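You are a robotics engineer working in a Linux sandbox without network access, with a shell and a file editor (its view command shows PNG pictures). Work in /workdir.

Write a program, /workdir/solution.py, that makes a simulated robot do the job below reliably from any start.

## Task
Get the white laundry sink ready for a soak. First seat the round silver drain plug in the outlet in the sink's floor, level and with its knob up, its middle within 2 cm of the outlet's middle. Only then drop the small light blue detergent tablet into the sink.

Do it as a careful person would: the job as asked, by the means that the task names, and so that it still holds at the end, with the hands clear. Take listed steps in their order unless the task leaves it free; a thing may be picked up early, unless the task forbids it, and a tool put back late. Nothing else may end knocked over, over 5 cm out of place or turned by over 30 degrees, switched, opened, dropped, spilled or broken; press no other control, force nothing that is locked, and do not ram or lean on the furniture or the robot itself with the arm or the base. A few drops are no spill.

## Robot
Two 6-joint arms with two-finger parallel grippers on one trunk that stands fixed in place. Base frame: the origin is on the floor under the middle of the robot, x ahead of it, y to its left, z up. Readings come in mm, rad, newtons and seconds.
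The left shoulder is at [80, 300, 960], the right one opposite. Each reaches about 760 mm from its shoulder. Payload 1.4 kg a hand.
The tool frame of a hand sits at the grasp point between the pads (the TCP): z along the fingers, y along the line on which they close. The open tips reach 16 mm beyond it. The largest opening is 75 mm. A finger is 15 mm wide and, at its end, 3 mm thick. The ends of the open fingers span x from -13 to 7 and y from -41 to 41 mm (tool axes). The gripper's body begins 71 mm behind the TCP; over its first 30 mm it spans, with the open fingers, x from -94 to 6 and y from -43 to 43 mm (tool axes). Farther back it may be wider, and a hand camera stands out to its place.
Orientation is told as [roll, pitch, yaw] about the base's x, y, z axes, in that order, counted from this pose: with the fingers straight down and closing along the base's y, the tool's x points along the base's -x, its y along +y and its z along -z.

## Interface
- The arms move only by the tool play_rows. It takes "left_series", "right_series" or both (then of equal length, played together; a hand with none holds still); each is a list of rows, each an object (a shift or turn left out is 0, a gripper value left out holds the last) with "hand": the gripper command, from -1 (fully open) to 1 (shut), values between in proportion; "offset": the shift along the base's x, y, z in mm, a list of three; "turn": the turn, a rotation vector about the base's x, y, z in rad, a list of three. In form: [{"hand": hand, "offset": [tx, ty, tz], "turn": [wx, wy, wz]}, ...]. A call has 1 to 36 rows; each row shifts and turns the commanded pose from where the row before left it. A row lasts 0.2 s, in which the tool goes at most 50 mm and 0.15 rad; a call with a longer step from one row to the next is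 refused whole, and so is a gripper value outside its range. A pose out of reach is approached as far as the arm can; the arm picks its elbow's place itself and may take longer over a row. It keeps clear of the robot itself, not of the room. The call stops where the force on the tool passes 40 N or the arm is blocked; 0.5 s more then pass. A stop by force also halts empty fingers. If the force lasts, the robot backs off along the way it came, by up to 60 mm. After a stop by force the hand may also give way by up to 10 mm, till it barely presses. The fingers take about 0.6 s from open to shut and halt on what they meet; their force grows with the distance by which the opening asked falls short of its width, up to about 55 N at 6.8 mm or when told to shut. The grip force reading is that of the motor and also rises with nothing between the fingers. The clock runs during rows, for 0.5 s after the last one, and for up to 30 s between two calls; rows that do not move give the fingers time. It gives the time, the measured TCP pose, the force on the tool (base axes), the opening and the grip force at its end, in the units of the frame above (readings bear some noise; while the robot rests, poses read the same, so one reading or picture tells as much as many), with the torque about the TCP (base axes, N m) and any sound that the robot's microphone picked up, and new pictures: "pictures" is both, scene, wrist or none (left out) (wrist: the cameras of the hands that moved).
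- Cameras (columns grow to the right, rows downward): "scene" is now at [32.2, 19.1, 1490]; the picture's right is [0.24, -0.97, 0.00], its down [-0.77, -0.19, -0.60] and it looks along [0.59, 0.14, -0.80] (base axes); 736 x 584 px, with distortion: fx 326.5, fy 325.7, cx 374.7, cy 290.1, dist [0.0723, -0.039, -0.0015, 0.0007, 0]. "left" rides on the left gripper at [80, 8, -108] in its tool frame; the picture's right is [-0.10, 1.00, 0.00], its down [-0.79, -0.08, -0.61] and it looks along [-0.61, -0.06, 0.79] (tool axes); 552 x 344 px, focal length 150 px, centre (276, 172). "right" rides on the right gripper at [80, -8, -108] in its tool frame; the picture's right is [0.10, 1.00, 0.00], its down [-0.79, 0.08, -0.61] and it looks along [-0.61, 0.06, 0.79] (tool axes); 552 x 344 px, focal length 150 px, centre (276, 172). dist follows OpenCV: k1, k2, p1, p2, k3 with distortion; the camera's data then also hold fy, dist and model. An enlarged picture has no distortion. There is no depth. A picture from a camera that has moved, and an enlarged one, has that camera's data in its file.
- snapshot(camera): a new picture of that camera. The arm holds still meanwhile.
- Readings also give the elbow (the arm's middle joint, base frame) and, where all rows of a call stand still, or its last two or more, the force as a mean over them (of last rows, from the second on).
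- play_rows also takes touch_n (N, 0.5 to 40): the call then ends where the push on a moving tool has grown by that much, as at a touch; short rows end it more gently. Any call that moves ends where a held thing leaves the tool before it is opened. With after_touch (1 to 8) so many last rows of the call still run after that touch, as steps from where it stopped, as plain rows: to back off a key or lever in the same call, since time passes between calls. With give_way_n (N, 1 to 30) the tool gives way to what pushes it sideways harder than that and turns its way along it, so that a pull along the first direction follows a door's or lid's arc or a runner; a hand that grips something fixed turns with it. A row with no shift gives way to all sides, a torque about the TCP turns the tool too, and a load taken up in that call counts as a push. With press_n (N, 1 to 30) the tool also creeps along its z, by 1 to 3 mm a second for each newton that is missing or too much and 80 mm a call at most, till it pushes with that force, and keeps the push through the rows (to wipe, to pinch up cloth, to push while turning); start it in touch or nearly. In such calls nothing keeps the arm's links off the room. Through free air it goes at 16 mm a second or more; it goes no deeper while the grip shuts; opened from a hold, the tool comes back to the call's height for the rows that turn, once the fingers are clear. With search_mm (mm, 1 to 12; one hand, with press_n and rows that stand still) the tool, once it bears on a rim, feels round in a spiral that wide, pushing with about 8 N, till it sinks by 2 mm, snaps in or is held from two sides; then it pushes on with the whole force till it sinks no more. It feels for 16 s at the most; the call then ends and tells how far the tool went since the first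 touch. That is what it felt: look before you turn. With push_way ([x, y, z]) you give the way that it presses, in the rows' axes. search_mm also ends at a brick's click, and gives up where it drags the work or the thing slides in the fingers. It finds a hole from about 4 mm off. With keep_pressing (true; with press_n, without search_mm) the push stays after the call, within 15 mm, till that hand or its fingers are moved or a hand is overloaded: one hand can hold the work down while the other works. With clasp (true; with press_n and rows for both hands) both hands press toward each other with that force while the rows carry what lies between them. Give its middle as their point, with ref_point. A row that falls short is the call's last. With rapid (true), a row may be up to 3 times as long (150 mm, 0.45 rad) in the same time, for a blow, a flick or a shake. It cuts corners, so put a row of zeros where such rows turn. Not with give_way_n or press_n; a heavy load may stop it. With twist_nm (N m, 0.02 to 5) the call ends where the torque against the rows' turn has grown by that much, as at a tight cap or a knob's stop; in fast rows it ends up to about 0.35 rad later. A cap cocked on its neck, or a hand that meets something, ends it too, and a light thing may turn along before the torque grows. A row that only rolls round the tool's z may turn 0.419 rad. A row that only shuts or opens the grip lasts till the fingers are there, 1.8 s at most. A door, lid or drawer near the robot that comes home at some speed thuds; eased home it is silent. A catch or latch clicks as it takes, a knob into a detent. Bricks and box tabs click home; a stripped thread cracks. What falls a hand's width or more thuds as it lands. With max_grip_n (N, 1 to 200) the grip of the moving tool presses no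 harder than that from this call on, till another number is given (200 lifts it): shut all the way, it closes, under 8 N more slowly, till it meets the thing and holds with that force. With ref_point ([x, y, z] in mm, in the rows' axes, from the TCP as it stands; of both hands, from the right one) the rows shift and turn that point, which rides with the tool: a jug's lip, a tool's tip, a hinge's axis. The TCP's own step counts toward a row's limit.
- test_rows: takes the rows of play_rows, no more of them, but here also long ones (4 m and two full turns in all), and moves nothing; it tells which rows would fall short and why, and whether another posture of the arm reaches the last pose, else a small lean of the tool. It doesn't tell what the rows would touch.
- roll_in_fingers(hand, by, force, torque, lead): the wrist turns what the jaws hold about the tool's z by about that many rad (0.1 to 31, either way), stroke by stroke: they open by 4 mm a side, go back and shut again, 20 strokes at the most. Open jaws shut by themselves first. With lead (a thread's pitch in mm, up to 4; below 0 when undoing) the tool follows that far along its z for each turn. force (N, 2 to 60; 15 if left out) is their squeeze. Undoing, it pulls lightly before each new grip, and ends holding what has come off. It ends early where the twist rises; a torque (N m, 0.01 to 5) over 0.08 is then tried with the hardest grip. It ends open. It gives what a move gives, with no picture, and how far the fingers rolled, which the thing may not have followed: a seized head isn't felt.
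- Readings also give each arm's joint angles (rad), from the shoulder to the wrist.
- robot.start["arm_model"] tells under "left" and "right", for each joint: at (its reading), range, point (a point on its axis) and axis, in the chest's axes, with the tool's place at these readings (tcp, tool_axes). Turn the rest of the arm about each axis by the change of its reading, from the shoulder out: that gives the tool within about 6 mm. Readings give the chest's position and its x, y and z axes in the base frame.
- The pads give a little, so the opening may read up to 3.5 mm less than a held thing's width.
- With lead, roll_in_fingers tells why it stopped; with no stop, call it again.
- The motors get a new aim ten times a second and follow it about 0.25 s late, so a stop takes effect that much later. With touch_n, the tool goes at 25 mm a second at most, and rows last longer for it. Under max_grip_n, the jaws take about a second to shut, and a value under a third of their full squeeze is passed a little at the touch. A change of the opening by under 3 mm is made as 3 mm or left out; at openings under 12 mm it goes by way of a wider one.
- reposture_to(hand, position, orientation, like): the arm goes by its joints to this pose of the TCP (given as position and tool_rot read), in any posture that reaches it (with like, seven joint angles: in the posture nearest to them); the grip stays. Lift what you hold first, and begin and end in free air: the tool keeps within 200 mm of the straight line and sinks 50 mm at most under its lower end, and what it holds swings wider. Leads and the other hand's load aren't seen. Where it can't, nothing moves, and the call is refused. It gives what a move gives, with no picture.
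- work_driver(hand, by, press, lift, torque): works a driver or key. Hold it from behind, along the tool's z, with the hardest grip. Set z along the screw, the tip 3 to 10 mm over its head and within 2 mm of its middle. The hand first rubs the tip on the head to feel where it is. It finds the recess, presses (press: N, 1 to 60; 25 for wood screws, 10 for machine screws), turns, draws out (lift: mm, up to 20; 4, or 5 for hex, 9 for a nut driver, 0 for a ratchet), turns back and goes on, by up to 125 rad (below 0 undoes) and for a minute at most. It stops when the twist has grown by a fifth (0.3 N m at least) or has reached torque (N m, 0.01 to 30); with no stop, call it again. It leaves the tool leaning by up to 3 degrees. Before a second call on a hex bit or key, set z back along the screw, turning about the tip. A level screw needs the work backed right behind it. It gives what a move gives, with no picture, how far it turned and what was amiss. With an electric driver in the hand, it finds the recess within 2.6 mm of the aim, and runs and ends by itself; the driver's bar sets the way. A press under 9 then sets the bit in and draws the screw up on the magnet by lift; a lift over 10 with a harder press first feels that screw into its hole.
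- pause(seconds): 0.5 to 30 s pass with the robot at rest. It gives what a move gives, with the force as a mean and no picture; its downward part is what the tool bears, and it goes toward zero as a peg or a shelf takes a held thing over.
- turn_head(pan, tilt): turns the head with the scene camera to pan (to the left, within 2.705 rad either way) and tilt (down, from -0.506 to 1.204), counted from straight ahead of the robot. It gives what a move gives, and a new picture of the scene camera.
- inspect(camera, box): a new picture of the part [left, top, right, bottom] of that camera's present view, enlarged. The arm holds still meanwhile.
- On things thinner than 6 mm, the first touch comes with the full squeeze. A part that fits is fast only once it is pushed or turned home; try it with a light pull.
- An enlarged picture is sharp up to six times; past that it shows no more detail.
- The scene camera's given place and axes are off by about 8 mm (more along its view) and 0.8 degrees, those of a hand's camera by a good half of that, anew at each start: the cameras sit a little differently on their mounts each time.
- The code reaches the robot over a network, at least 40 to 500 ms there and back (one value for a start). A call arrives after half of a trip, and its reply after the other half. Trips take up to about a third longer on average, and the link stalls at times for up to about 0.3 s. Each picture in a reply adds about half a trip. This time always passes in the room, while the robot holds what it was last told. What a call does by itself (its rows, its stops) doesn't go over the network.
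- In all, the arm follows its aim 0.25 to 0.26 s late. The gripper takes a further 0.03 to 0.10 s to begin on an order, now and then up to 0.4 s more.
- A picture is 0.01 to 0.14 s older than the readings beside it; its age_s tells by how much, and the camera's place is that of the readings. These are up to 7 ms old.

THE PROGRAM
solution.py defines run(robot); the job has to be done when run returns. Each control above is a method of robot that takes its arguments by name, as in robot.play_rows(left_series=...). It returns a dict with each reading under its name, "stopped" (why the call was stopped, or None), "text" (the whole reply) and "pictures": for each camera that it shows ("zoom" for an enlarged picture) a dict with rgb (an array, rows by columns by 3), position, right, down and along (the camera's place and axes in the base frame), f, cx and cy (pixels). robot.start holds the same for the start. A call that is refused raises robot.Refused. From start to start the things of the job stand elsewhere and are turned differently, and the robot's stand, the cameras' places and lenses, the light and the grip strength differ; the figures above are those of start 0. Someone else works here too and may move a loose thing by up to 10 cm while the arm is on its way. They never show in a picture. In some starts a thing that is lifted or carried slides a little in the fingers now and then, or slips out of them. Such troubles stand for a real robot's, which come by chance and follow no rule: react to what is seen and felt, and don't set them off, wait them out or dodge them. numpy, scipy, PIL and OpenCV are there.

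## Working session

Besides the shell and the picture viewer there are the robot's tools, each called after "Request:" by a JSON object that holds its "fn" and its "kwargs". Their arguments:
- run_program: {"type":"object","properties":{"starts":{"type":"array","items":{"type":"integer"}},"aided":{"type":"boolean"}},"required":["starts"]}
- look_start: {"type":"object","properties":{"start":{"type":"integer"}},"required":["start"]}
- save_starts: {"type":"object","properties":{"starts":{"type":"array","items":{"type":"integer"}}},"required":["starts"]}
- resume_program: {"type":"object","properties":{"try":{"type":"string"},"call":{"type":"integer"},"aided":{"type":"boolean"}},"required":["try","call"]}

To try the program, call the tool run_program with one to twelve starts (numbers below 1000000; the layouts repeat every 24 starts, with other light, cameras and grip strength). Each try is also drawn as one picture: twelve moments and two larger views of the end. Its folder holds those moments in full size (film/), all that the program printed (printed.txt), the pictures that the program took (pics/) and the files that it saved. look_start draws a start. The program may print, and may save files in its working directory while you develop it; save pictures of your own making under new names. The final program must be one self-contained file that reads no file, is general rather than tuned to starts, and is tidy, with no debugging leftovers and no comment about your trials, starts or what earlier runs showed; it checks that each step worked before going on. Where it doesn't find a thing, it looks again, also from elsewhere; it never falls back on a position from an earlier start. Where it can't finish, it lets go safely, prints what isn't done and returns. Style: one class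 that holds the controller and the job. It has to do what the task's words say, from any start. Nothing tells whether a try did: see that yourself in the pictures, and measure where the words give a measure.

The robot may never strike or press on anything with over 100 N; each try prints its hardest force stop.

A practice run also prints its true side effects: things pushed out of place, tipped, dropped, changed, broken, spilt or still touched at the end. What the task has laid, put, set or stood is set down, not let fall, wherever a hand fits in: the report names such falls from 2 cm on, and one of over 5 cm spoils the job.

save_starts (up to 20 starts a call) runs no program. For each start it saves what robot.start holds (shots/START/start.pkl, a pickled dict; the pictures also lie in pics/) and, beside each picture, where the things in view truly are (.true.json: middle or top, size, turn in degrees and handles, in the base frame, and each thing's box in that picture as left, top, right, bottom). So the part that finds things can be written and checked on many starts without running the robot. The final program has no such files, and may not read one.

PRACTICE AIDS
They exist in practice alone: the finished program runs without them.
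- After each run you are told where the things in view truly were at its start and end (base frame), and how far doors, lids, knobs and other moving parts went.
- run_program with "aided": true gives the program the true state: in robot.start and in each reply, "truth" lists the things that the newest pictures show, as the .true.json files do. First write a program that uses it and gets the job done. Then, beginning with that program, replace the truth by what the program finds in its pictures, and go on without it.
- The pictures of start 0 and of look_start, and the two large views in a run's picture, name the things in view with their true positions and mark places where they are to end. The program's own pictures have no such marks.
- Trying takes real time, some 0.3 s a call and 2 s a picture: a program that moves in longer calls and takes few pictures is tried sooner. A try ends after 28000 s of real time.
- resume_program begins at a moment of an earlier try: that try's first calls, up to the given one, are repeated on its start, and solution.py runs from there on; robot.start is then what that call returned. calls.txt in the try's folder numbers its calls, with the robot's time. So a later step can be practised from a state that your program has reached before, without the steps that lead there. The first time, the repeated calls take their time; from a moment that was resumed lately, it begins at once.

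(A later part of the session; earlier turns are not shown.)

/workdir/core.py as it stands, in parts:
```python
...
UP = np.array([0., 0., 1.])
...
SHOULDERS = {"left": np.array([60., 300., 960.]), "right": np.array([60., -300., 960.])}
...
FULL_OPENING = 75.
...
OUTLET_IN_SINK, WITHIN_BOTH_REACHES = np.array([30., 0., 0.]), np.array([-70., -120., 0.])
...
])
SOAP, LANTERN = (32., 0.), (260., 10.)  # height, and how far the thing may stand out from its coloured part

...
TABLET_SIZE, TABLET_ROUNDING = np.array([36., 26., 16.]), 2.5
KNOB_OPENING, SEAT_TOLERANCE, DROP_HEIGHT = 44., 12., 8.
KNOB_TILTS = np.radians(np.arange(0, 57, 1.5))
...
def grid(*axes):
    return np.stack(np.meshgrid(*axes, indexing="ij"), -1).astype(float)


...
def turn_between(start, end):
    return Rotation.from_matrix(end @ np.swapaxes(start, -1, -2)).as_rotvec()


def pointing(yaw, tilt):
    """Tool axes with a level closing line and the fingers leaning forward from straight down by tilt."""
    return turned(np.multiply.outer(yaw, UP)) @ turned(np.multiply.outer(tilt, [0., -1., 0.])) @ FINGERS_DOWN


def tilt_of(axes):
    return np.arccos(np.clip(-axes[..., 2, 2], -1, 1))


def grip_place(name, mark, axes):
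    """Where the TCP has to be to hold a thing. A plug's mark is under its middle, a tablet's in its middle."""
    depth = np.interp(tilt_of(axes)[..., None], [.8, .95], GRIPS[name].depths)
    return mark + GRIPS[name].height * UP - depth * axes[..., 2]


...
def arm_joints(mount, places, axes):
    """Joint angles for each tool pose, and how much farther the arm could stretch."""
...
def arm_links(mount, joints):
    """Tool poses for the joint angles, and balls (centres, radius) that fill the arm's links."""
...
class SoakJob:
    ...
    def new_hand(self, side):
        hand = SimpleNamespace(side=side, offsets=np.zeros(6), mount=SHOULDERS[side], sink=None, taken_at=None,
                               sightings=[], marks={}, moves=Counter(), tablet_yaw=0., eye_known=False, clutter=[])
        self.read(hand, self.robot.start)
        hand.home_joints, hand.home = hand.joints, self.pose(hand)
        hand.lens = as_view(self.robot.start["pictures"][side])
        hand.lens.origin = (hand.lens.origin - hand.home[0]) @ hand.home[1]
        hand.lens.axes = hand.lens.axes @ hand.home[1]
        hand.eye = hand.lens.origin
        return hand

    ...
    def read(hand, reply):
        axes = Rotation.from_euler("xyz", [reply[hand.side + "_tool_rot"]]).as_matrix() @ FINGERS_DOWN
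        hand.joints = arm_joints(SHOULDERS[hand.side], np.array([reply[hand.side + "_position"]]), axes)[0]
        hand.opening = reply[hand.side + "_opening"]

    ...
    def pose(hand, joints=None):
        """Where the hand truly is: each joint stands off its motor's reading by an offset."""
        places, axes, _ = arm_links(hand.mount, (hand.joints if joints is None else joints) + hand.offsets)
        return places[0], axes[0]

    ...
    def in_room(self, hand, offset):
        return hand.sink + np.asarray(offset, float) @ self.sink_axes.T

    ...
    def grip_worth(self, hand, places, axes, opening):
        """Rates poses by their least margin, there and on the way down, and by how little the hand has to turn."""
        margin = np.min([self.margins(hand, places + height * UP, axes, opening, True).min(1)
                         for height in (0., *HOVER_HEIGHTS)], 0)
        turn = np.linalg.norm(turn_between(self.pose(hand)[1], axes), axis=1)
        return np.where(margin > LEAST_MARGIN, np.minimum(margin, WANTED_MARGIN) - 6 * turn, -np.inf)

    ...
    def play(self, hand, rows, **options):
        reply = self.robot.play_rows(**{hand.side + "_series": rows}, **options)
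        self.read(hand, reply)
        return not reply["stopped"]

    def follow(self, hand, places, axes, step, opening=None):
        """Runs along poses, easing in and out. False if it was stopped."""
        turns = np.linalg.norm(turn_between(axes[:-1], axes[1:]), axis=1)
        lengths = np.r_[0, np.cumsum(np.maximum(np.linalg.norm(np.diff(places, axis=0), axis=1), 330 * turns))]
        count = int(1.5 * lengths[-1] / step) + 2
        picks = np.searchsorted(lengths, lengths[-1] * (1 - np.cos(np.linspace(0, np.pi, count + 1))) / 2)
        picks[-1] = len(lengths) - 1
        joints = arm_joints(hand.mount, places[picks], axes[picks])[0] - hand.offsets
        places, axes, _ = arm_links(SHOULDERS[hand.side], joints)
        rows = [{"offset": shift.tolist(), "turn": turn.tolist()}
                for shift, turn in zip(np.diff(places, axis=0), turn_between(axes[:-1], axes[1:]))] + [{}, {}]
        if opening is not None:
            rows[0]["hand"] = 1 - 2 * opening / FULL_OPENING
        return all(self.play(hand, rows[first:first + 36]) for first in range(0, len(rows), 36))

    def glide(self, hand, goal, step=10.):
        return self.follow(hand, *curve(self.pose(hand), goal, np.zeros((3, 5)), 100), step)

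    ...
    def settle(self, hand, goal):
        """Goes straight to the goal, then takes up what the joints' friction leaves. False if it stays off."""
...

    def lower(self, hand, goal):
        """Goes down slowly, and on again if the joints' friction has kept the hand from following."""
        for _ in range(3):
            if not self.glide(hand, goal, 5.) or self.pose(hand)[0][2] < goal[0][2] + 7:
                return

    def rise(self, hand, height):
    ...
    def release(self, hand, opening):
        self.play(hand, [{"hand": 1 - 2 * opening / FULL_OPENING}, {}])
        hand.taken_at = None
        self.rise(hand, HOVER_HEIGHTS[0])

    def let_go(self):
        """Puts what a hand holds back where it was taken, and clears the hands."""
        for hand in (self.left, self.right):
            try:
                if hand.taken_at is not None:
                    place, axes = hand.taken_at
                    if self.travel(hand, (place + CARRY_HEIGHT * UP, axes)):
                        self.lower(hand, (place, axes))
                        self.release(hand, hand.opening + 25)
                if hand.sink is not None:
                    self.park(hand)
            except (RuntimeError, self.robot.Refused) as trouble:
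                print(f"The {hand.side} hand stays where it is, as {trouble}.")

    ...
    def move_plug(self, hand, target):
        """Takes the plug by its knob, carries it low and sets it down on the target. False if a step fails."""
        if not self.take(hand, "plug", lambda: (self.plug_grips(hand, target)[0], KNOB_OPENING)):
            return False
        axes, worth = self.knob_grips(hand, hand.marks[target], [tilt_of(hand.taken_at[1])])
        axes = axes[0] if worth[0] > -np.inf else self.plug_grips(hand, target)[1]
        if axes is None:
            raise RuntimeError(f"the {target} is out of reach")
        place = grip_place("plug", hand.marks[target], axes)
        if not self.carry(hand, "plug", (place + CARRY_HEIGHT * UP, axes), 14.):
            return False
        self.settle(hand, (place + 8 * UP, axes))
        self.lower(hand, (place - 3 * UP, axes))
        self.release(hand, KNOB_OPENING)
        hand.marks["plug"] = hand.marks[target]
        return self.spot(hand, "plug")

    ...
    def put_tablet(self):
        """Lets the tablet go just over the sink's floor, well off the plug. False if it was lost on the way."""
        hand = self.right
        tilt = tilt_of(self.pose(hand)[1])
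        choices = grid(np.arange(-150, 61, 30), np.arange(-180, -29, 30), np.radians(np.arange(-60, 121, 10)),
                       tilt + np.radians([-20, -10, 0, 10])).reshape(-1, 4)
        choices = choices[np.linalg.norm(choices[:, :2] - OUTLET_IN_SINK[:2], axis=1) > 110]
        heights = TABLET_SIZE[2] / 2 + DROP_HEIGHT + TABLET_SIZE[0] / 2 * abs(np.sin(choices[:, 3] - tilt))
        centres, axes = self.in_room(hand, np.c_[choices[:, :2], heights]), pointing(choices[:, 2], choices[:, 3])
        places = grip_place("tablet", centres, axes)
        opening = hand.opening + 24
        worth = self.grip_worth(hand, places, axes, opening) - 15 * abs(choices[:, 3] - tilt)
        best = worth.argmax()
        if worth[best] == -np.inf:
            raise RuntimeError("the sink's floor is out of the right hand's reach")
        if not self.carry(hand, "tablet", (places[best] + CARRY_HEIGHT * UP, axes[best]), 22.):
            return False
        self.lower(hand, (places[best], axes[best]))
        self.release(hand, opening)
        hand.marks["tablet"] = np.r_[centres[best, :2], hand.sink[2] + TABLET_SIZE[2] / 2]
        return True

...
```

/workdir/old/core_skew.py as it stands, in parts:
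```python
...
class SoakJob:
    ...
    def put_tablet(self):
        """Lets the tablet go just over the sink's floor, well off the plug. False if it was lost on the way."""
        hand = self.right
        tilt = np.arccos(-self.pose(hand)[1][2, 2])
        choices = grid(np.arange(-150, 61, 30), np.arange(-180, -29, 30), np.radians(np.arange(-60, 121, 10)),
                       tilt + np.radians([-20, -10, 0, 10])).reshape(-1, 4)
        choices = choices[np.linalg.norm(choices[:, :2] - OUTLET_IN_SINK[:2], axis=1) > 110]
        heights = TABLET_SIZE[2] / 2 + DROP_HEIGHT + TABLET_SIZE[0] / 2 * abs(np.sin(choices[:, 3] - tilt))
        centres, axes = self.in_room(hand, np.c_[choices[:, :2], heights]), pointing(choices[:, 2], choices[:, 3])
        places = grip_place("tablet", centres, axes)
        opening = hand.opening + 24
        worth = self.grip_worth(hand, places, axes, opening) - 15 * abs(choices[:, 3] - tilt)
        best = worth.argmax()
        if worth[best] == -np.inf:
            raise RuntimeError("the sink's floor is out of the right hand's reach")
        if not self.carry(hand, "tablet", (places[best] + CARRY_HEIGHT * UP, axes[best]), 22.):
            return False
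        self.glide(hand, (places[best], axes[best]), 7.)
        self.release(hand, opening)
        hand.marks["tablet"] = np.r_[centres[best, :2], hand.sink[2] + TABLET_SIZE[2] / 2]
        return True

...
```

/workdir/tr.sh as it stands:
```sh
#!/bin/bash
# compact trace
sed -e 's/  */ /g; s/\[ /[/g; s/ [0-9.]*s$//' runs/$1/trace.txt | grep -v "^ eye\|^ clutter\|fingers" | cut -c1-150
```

```bash
cd /workdir && python3 - <<'EOF'
s=open('core.py').read()
def rep(a,b,n=1):
    global s
    assert s.count(a)==n,(a,s.count(a))
    s=s.replace(a,b)
rep("(260., 10.)","(260., 22.)")
rep("KNOB_OPENING, SEAT_TOLERANCE, DROP_HEIGHT = 44., 12., 8.","KNOB_OPENING, SEAT_TOLERANCE, DROP_HEIGHTS = 44., 12., (100.,)")
rep('''        joints = arm_joints(hand.mount, places[picks], axes[picks])[0] - hand.offsets
        places, axes, _ = arm_links(SHOULDERS[hand.side], joints)
        rows = [{"offset": shift.tolist(), "turn": turn.tolist()}
                for shift, turn in zip(np.diff(places, axis=0), turn_between(axes[:-1], axes[1:]))] + [{}, {}]
        if opening is not None:
            rows[0]["hand"] = 1 - 2 * opening / FULL_OPENING
        return all(self.play(hand, rows[first:first + 36]) for first in range(0, len(rows), 36))
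''','''        joints = arm_joints(hand.mount, places[picks], axes[picks])[0] - hand.offsets
        places, axes, _ = arm_links(SHOULDERS[hand.side], joints)
        rows = [{"offset": shift.tolist(), "turn": turn.tolist()}
                for shift, turn in zip(np.diff(places, axis=0), turn_between(axes[:-1], axes[1:]))] + [{}, {}]
        if opening is not None:
            rows[0]["hand"] = 1 - 2 * opening / FULL_OPENING
        arrived = all(self.play(hand, rows[first:first + 36]) for first in range(0, len(rows), 36))
        hand.arrears = hand.arrears + joints[-1] - hand.joints if arrived else np.zeros(6)
        return arrived
''')
rep('''    def lower(self, hand, goal):
        """Goes down slowly, and on again if the joints' friction has kept the hand from following."""
        for _ in range(3):
            if not self.glide(hand, goal, 5.) or self.pose(hand)[0][2] < goal[0][2] + 7:
                return
''','''    def set_down(self, hand, goal, opening):
        """Lowers the held thing till it rests at the goal, and lets go of it."""
        place, axes = goal
        hand.arrears = np.zeros(6)
        self.settle(hand, (place + 8 * UP, axes))
        for _ in range(3):
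            if not self.glide(hand, (place - 3 * UP, axes), 5.) or self.pose(hand)[0][2] < place[2] + 5:
                break
        # The soft joints would make up their arrears with a jerk as the fingers open, so these are taken back.
        self.glide(hand, self.pose(hand, hand.joints - hand.arrears))
        self.release(hand, opening)
''')
rep('''        self.settle(hand, (place + 8 * UP, axes))
        self.lower(hand, (place - 3 * UP, axes))
        self.release(hand, KNOB_OPENING)
''','''        self.set_down(hand, (place, axes), KNOB_OPENING)
''')
rep('''                        self.lower(hand, (place, axes))
                        self.release(hand, hand.opening + 25)
''','''                        self.set_down(hand, (place, axes), hand.opening + 25)
''')
rep("sightings=[], marks={}, moves=Counter(), tablet_yaw=0., eye_known=False, clutter=[])",
    "sightings=[], marks={}, moves=Counter(), tablet_yaw=0., eye_known=False, clutter=[],\n                               arrears=np.zeros(6))")
rep('''        """Lets the tablet go just over the sink's floor, well off the plug. False if it was lost on the way."""
        hand = self.right
        tilt = tilt_of(self.pose(hand)[1])
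        choices = grid(np.arange(-150, 61, 30), np.arange(-180, -29, 30), np.radians(np.arange(-60, 121, 10)),
                       tilt + np.radians([-20, -10, 0, 10])).reshape(-1, 4)
        choices = choices[np.linalg.norm(choices[:, :2] - OUTLET_IN_SINK[:2], axis=1) > 110]
        heights = TABLET_SIZE[2] / 2 + DROP_HEIGHT + TABLET_SIZE[0] / 2 * abs(np.sin(choices[:, 3] - tilt))
        centres, axes = self.in_room(hand, np.c_[choices[:, :2], heights]), pointing(choices[:, 2], choices[:, 3])
        places = grip_place("tablet", centres, axes)
        opening = hand.opening + 24
        worth = self.grip_worth(hand, places, axes, opening) - 15 * abs(choices[:, 3] - tilt)
''','''        """Lets the tablet go off the plug, as low in the sink as there is room. False if it was lost on the way."""
        hand = self.right
        choices = grid(np.arange(-120, 61, 30), np.arange(-180, -29, 30), DROP_HEIGHTS,
                       np.radians(np.arange(-60, 91, 15)), np.radians([-20, -10, 0, 10])).reshape(-1, 5)
        x, y, fall, yaw, tip = choices[np.linalg.norm(choices[:, :2] - OUTLET_IN_SINK[:2], axis=1) > 110].T
        centres = self.in_room(hand, np.c_[x, y, fall + (TABLET_SIZE[2] + TABLET_SIZE[0] * abs(np.sin(tip))) / 2])
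        axes = pointing(yaw, tilt_of(self.pose(hand)[1]) + tip)
        places = grip_place("tablet", centres, axes)
        opening = hand.opening + 24
        worth = self.grip_worth(hand, places, axes, opening) - 15 * abs(tip) - .15 * fall
''')
rep("        self.lower(hand, (places[best], axes[best]))\n","        self.glide(hand, (places[best], axes[best]), 7.)\n")
open('core.py','w').write(s)
EOF
cat core.py tail.py > solution.py; python3 -c "import solution"
```

```text
(no output)
```

Request:
{"fn": "run_program", "kwargs": {"starts": [6,8], "aided": true}}

```text
start 6: the program ran to its end; ended at 102 s after 60 calls; force stops 0; side effects: none; picture: runs/015_start6/film.png
truly, at the start (base frame, mm): plug middle [406.0, 155.0, 563.0], turned 136.0 degrees; laundry sink plug hole top [575.0, 250.0, 550.0], turned -90.0 degrees; detergent tablet middle [557.0, -270.0, 868.0], turned 158.0 degrees; laundry sink inside top [545.0, 250.0, 550.0], turned -90.0 degrees; bath soap box middle [560.0, -418.0, 875.0], turned -90.0 degrees; pink tower drawer middle [597.0, -280.0, 729.0], slid to 0.0 (shut 0.0, open 281.0); bath soap box middle [610.0, -278.0, 681.0], turned -88.0 degrees; bath soap box middle [612.0, -374.0, 681.0], turned -91.0 degrees; bath soap box middle [612.0, -181.0, 681.0], turned -91.0 degrees; lantern switch middle [705.0, -210.0, 889.0], turned to -0.0 degrees (shut 0.0, open 50.0); bath soap box middle [676.0, -277.0, 681.0], turned -90.0 degrees; bath soap box middle [676.0, -374.0, 681.0], turned -93.0 degrees; bath soap box middle [678.0, -181.0, 681.0], turned -88.0 degrees; emergency lantern middle [760.0, -210.0, 980.0], turned -90.0 degrees; green tower drawer middle [597.0, -280.0, 521.0], slid to 0.0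 (shut 0.0, open 281.0); emergency lantern cord middle [833.0, -346.0, 928.0]
truly, at the end (base frame, mm): plug middle [573.0, 253.0, 565.0], turned 143.0 degrees; laundry sink plug hole top [575.0, 250.0, 550.0], turned -90.0 degrees; detergent tablet middle [510.0, 88.0, 558.0], turned -9.0 degrees; laundry sink inside top [545.0, 250.0, 550.0], turned -90.0 degrees; bath soap box middle [560.0, -418.0, 875.0], turned -90.0 degrees; pink tower drawer middle [597.0, -280.0, 729.0], slid to 0.0 (shut 0.0, open 281.0); lantern switch middle [705.0, -210.0, 889.0], turned to -0.0 degrees (shut 0.0, open 50.0); bath soap box middle [612.0, -181.0, 681.0], turned -91.0 degrees; bath soap box middle [610.0, -278.0, 681.0], turned -88.0 degrees; bath soap box middle [612.0, -374.0, 681.0], turned -91.0 degrees; emergency lantern middle [760.0, -210.0, 980.0], turned -90.0 degrees; tap spout middle [769.0, 250.0, 1130.0], turned to 0.0 degrees (shut 0.0, open 60.0); hot tap middle [847.0, 314.0, 931.0], turned to 0.0 degrees (shut 0.0, open 85.0)
truly, parts that move: pink tower drawer slides from 0 (shut) to 281 (open) mm: 0 at the start, 0 to 0 on the way, 0 at the end; lantern switch turns from 0 (shut) to 50 (open) degrees: -0 at the start, -0 to -0 on the way, -0 at the end; green tower drawer slides from 0 (shut) to 281 (open) mm: 0 at the start, 0 to 0 on the way, 0 at the end; hot tap turns from 0 (shut) to 85 (open) degrees: 0 at the start, 0 to 0 on the way, 0 at the end; tap spout turns from 0 (shut) to 60 (open) degrees: 0 at the start, 0 to 0 on the way, 0 at the end; cold tap turns from 0 (shut) to 85 (open) degrees: 0 at the start, 0 to 0 on the way, 0 at the end
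The plug is seated and the tablet lies in the sink.
t 101.6 stops 0 takes 2

start 8: the program ran to its end; ended at 156 s after 84 calls; force stops 0; side effects: detergent tablet on the floor; picture: runs/015_start8/film.png
truly, at the start (base frame, mm): plug middle [539.0, 132.0, 563.0], turned -11.0 degrees; laundry sink plug hole top [575.0, 150.0, 550.0], turned -90.0 degrees; detergent tablet middle [628.0, -285.0, 868.0], turned 113.0 degrees; laundry sink inside top [545.0, 150.0, 550.0], turned -90.0 degrees; pink tower drawer middle [597.0, -380.0, 729.0], slid to 0.0 (shut 0.0, open 281.0); bath soap box middle [612.0, -281.0, 681.0], turned -91.0 degrees; bath soap box middle [610.0, -378.0, 681.0], turned -88.0 degrees; lantern switch middle [705.0, -310.0, 889.0], turned to -0.0 degrees (shut 0.0, open 50.0); bath soap box middle [678.0, -281.0, 681.0], turned -88.0 degrees; bath soap box middle [676.0, -377.0, 681.0], turned -90.0 degrees; emergency lantern middle [760.0, -310.0, 980.0], turned -90.0 degrees; green tower drawer middle [597.0, -380.0, 521.0], slid to 0.0 (shut 0.0, open 281.0)
truly, at the end (base frame, mm): 
truly, parts that move: pink tower drawer slides from 0 (shut) to 281 (open) mm: 0 at the start, 0 to 0 on the way, 0 at the end; lantern switch turns from 0 (shut) to 50 (open) degrees: -0 at the start, -0 to -0 on the way, -0 at the end; green tower drawer slides from 0 (shut) to 281 (open) mm: 0 at the start, 0 to 0 on the way, 0 at the end; hot tap turns from 0 (shut) to 85 (open) degrees: 0 at the start, 0 to 0 on the way, 0 at the end; tap spout turns from 0 (shut) to 60 (open) degrees: 0 at the start, 0 to 0 on the way, 0 at the end; cold tap turns from 0 (shut) to 85 (open) degrees: 0 at the start, 0 to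 0 on the way, 0 at the end
Stopped, as the tablet is not in sight. Not done: dropping the tablet into the sink.
t 155.8 stops 1 takes 3
```

```bash
cd /workdir && ./tr.sh 015_start8 | sed -n '/= take True/,$p' | grep -v "lantern\|final" | cut -c1-125 | head -75; tail -3 runs/015_start8/trace.txt | cut -c1-200; ls runs/015_start8/film
```

```text
= take True
t=43 route left [570.3 148. 606.4] [-36. 20.9] margin 34 at 0 by 15 end 40 by 27 len 109
 moved True miss [6. -3.3 10.1] [-0. -1.3 0.3]
t=47 route left [570.3 148. 606.4] [-36. 20.9] margin 40 at 149 by 27 end 40 by 27 len 12
 moved True miss [-0.3 1.2 0.5] [-0. -0. 0.]
 moved True miss [-1. 0.8 -0.1] [0.1 0.2 0. ]
 moved True miss [1.1 -0.3 3.7] [0. 0.3 -0.2]
 moved True miss [0.2 -0.2 -3.5] [-0.1 -0.3 0.2]
 grip 44.5
 moved True miss [-4.2 1.8 -12.1] [-0.1 0.5 -0.1]
 fit#14 plug 0.080 [-2.3 -2.1 -0.6]
 note plug 2 err [-2.1 -2.1 -2.6] last [0.7 -0.6 -1.5] off [0. 0.2 0.1 -0.3 -1.2 -0.1]
= move_plug True
= plug_is_on_outlet True
t=60 route left [397.1 297.6 919.4] [-0.5 0.4] margin 64 at 80 by 15 end 72 by 33 len 357
 moved True miss [2.5 -2.6 1.1] [-0.5 0.3 -0.9]
 fit#15 plug 0.107 [-32.5 -0.7 42.4]
= plug_is_seated True
t=65 route right [502.3 -322.4 1044.4] [-0. 34.4] margin 81 at 33 by 28 end 101 by 21 len 194
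 moved True miss [-1.8 0.7 -8.5] [0.1 1.5 -0.2]
 fit#17 tablet (array([20.3, -0.2, -46.8]), 3)
 fit#18 tablet (array([5.7, -2.8, -33.5]), 3)
 note tablet 0 err [13.2 -3.4 -0.9] last [-7.2 -1.1 5.9] off [0. -0.2 -0.5 -4.6 0.6 0.3]
t=69 route right [512.3 -222.4 989.1] [-20.1 34.4] margin 98 at 0 by 21 end 109 by 33 len 118
 moved True miss [2. -1.8 11. ] [-0.2 -1.6 0.4]
 fit#20 tablet (array([11.2, -0.3, 3. ]), 3)
 note tablet 0 err [12.2 0.5 -1.2] last [1.9 -0.9 -1.3] off [0. -0.2 -0.5 -4.3 1.4 0.8]
= survey_tower True
t=73 route right [634.2 -287.5 952.7] [26.4 42.5] margin 34 at 149 by 29 end 34 by 29 len 144
 moved True miss [0.7 1.8 1.2] [-0.3 -0.3 -0.7]
 fit#23 tablet (array([6.4, 2. , -1. ]), 2)
 note tablet 0 err [6.4 2.1 -2. ] last [0.2 0. 0.1] off [-0. -0.4 -0.4 -3.5 1.9 0. ]
t=78 route right [628.6 -285.7 907.2] [25.1 40. ] margin 33 at 149 by 28 end 33 by 28 len 46
 moved True miss [2.6 -0.5 5.2] [0.3 -0.6 0.9]
 fit#25 tablet (array([6.2, 4.1, -1.5]), 2)
 note tablet 0 err [5.1 4.1 -1.6] last [-0.4 -0.6 0.1] off [-0. -0.3 -0.5 -3.4 2.4 0.8]
 moved True miss [0.5 -1.9 2.5] [-0. 0.1 -0.4]
 moved True miss [0.5 -1.6 2.5] [-0. -0.2 -0.4]
 moved True miss [0.4 -2. 3.1] [-0.1 -0.4 -0.4]
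 grip 35.7
t=90 route right [627.3 -283.6 905.5] [25.1 40. ] margin 6 at 0 by 28 end 31 by 27 len 26
 moved True miss [-3.3 2.5 -15.1] [0. 1.5 0.3]
t=92 route right [627.3 -283.6 905.5] [25.1 40. ] margin 16 at 0 by 27 end 31 by 27 len 16
 moved True miss [-2.2 1.3 -10.2] [-0.2 1.2 0.1]
= take True
 fit#26 plug 0.105 [-32.5 -0.7 42.4]
= plug_is_seated True
t=94 route right [506.9 24.5 695.7] [30. 38.8] margin 21 at 0 by 27 end 46 by 15 len 444
 STOP play_rows stopped in row 17 (right hand): the held thing left the tool; the commanded pose is now the measured one
 SOUND heard: thud, thud
 moved False miss [64. -97.9 198.6] [0.4 -1.8 -10.7]
 grip 44.5
 moved True miss [-0.2 -0.6 -8.4] [-0.3 0.6 0. ]
= put_tablet False
t=107 route right [393.7 -302.6 918.4] [0.1 0.9] margin 50 at 149 by 33 end 50 by 33 len 292
 moved True miss [1.1 3. 6.8] [0.2 -0.7 0.1]
t=111 route left [452.3 177.6 884.4] [-0. 8.6] margin 68 at 0 by 33 end 100 by 12 len 134
 moved True miss [-0.5 1. 4.3] [-0.3 -0.4 0.1]
 fit#27 tablet None
t=114 route left [472.3 67.6 789.4] [-22.9 17.2] margin 47 at 149 by 15 end 47 by 15 len 150
 moved True miss [-0.7 2. 1.4] [0.3 0. 0.4]
t=118 route left [472.3 257.6 849.4] [22.9 11.5] margin 47 at 7 by 15 end 94 by 15 len 197
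 moved True miss [-0.7 -4.6 -9.4] [-0.1 0.6 -1. ]
t=122 route left [397.1 297.6 919.4] [-0.5 0.4] margin 72 at 149 by 33 end 72 by 33 len 118
 moved True miss [1.1 1.8 -0.2] [0.3 0.1 0.8]
= tablet_is_in_sink False
t=125 route right [502.3 -322.4 1043.4] [-0. 34.4] margin 48 at 0 by 33 end 98 by 33 len 161
 moved True miss [-2.7 -1.5 -4.8] [-0.1 1.2 -0.2]
 fit#28 tablet None
t=128 route right [512.3 -222.4 988.4] [-20.1 34.4] margin 96 at 0 by 33 end 114 by 33 len 114
 moved True miss [0.2 -2.6 8. ] [-0.1 -1.1 0.6]
 fit#30 tablet None
t=132 route right [522.3 -372.4 998.4] [5.7 28.6] margin 69 at 149 by 21 end 69 by 21 len 148
 moved True miss [1.8 2. 1. ] [-0.2 -0.4 -0.8]
 fit#32 tablet None
t=154 route right [ 393.7 -302.6  918.4] [0.1 0.9] margin 50 at 149 by 33 end 50 by 33 len 6 0.1s
  moved True miss [-1.6  0.9 -3.9] [0.2 1.  0.3]
plug truth {'name': 'plug', 'centre': [574.0, 148.0, 565.0], 'size': [68.0, 68.0, 27.0], 'yaw': -9.0, 'tilt': 1, 'foot_top_z': [550.0, 579.0], 'handles': [[574.0, 148.0, 574.0]]}
00_0s.png
01_6s.png
02_26s.png
03_36s.png
04_48s.png
05_59s.png
06_78s.png
07_90s.png
08_107s.png
09_122s.png
10_146s.png
11_156s.png
```

View /workdir/runs/015_start8/film.png

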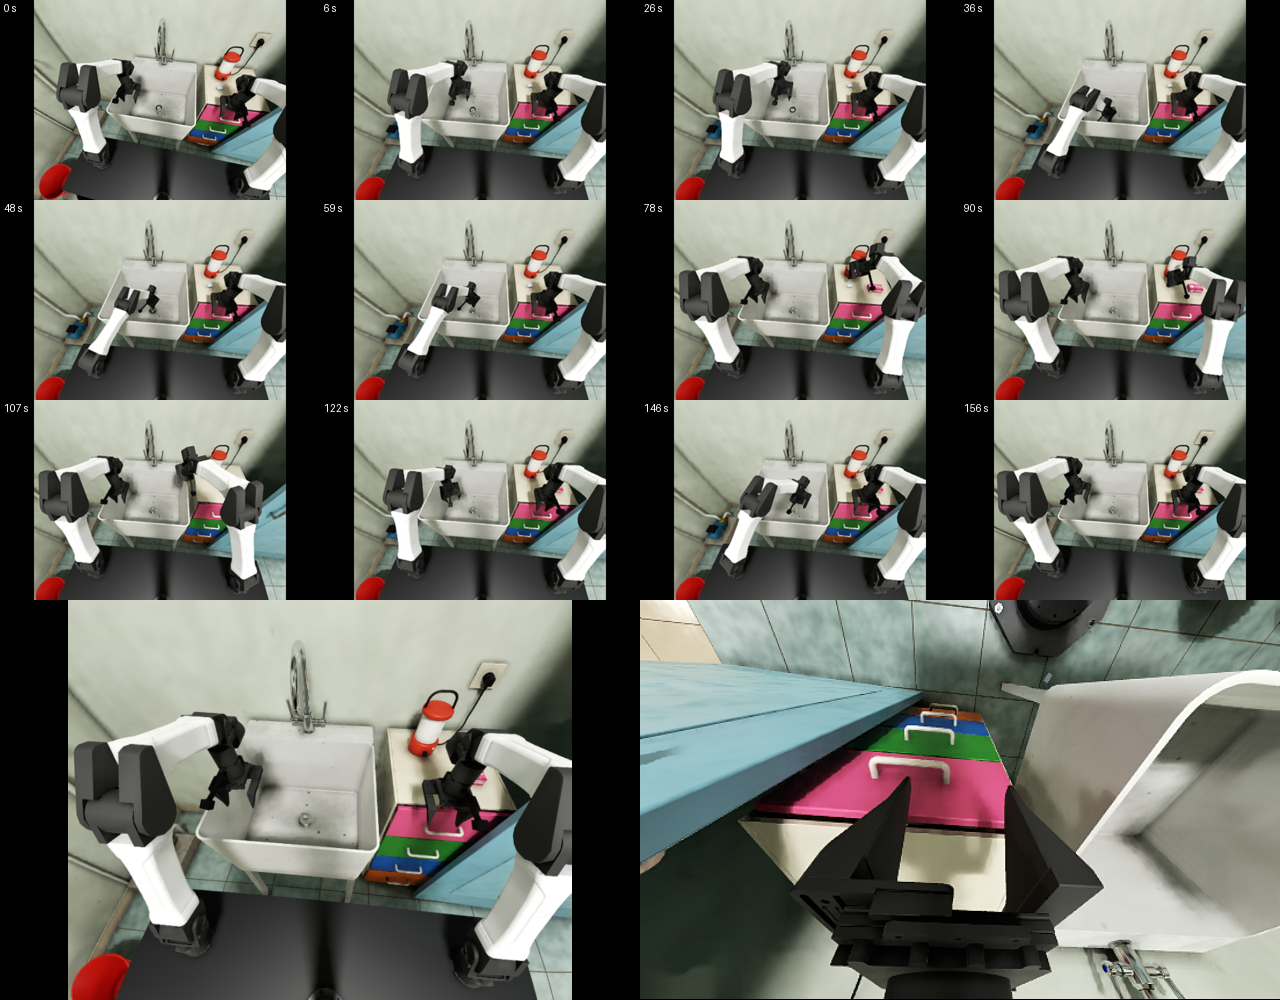

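```bash
cd /workdir && sed -i 's/DROP_HEIGHTS = 44., 12., (100.,)/DROP_HEIGHTS = 44., 12., (8., 40., 70., 110.)/; s/axes\[best\]), 22\.):/axes[best]), 28.):/' core.py && grep -n "DROP_HEIGHTS =\|28\.):" core.py && cat core.py tail.py > solution.py && cat > sum.sh <<'EOF'
#!/bin/bash
# anomalies of a batch
for d in runs/$1_start*; do echo "== $d"; sed -e 's/  */ /g; s/\[ /[/g; s/ [0-9.]*s$//' $d/trace.txt | awk '
/STOP/{print substr($0,1,95)} /MOVED|OUT OF|SOUND|Error/{print} /^= .*False/ && !/needs_relay/{c++; if(!(c==1 && /on_outlet/))print} /needs_relay True/{print} /tablet None/{print}
/route/{for(i=1;i<=NF;i++) if($i=="margin"){m=$(i+1);at=$(i+3);by=$(i+5)}; if(m<18 && !(at<4 && (by==27||by==28))) print}
/fit#.* plug /{if($3<0.058)print} /fit#.* outlet /{if($3<0.1)print}'; done
EOF
chmod +x sum.sh
```

```text
44:KNOB_OPENING, SEAT_TOLERANCE, DROP_HEIGHTS = 44., 12., (8., 40., 70., 110.)
488:    def travel(self, hand, goal, opening=None, step=28.):
898:        if not self.carry(hand, "tablet", (places[best] + CARRY_HEIGHT * UP, axes[best]), 28.):
```

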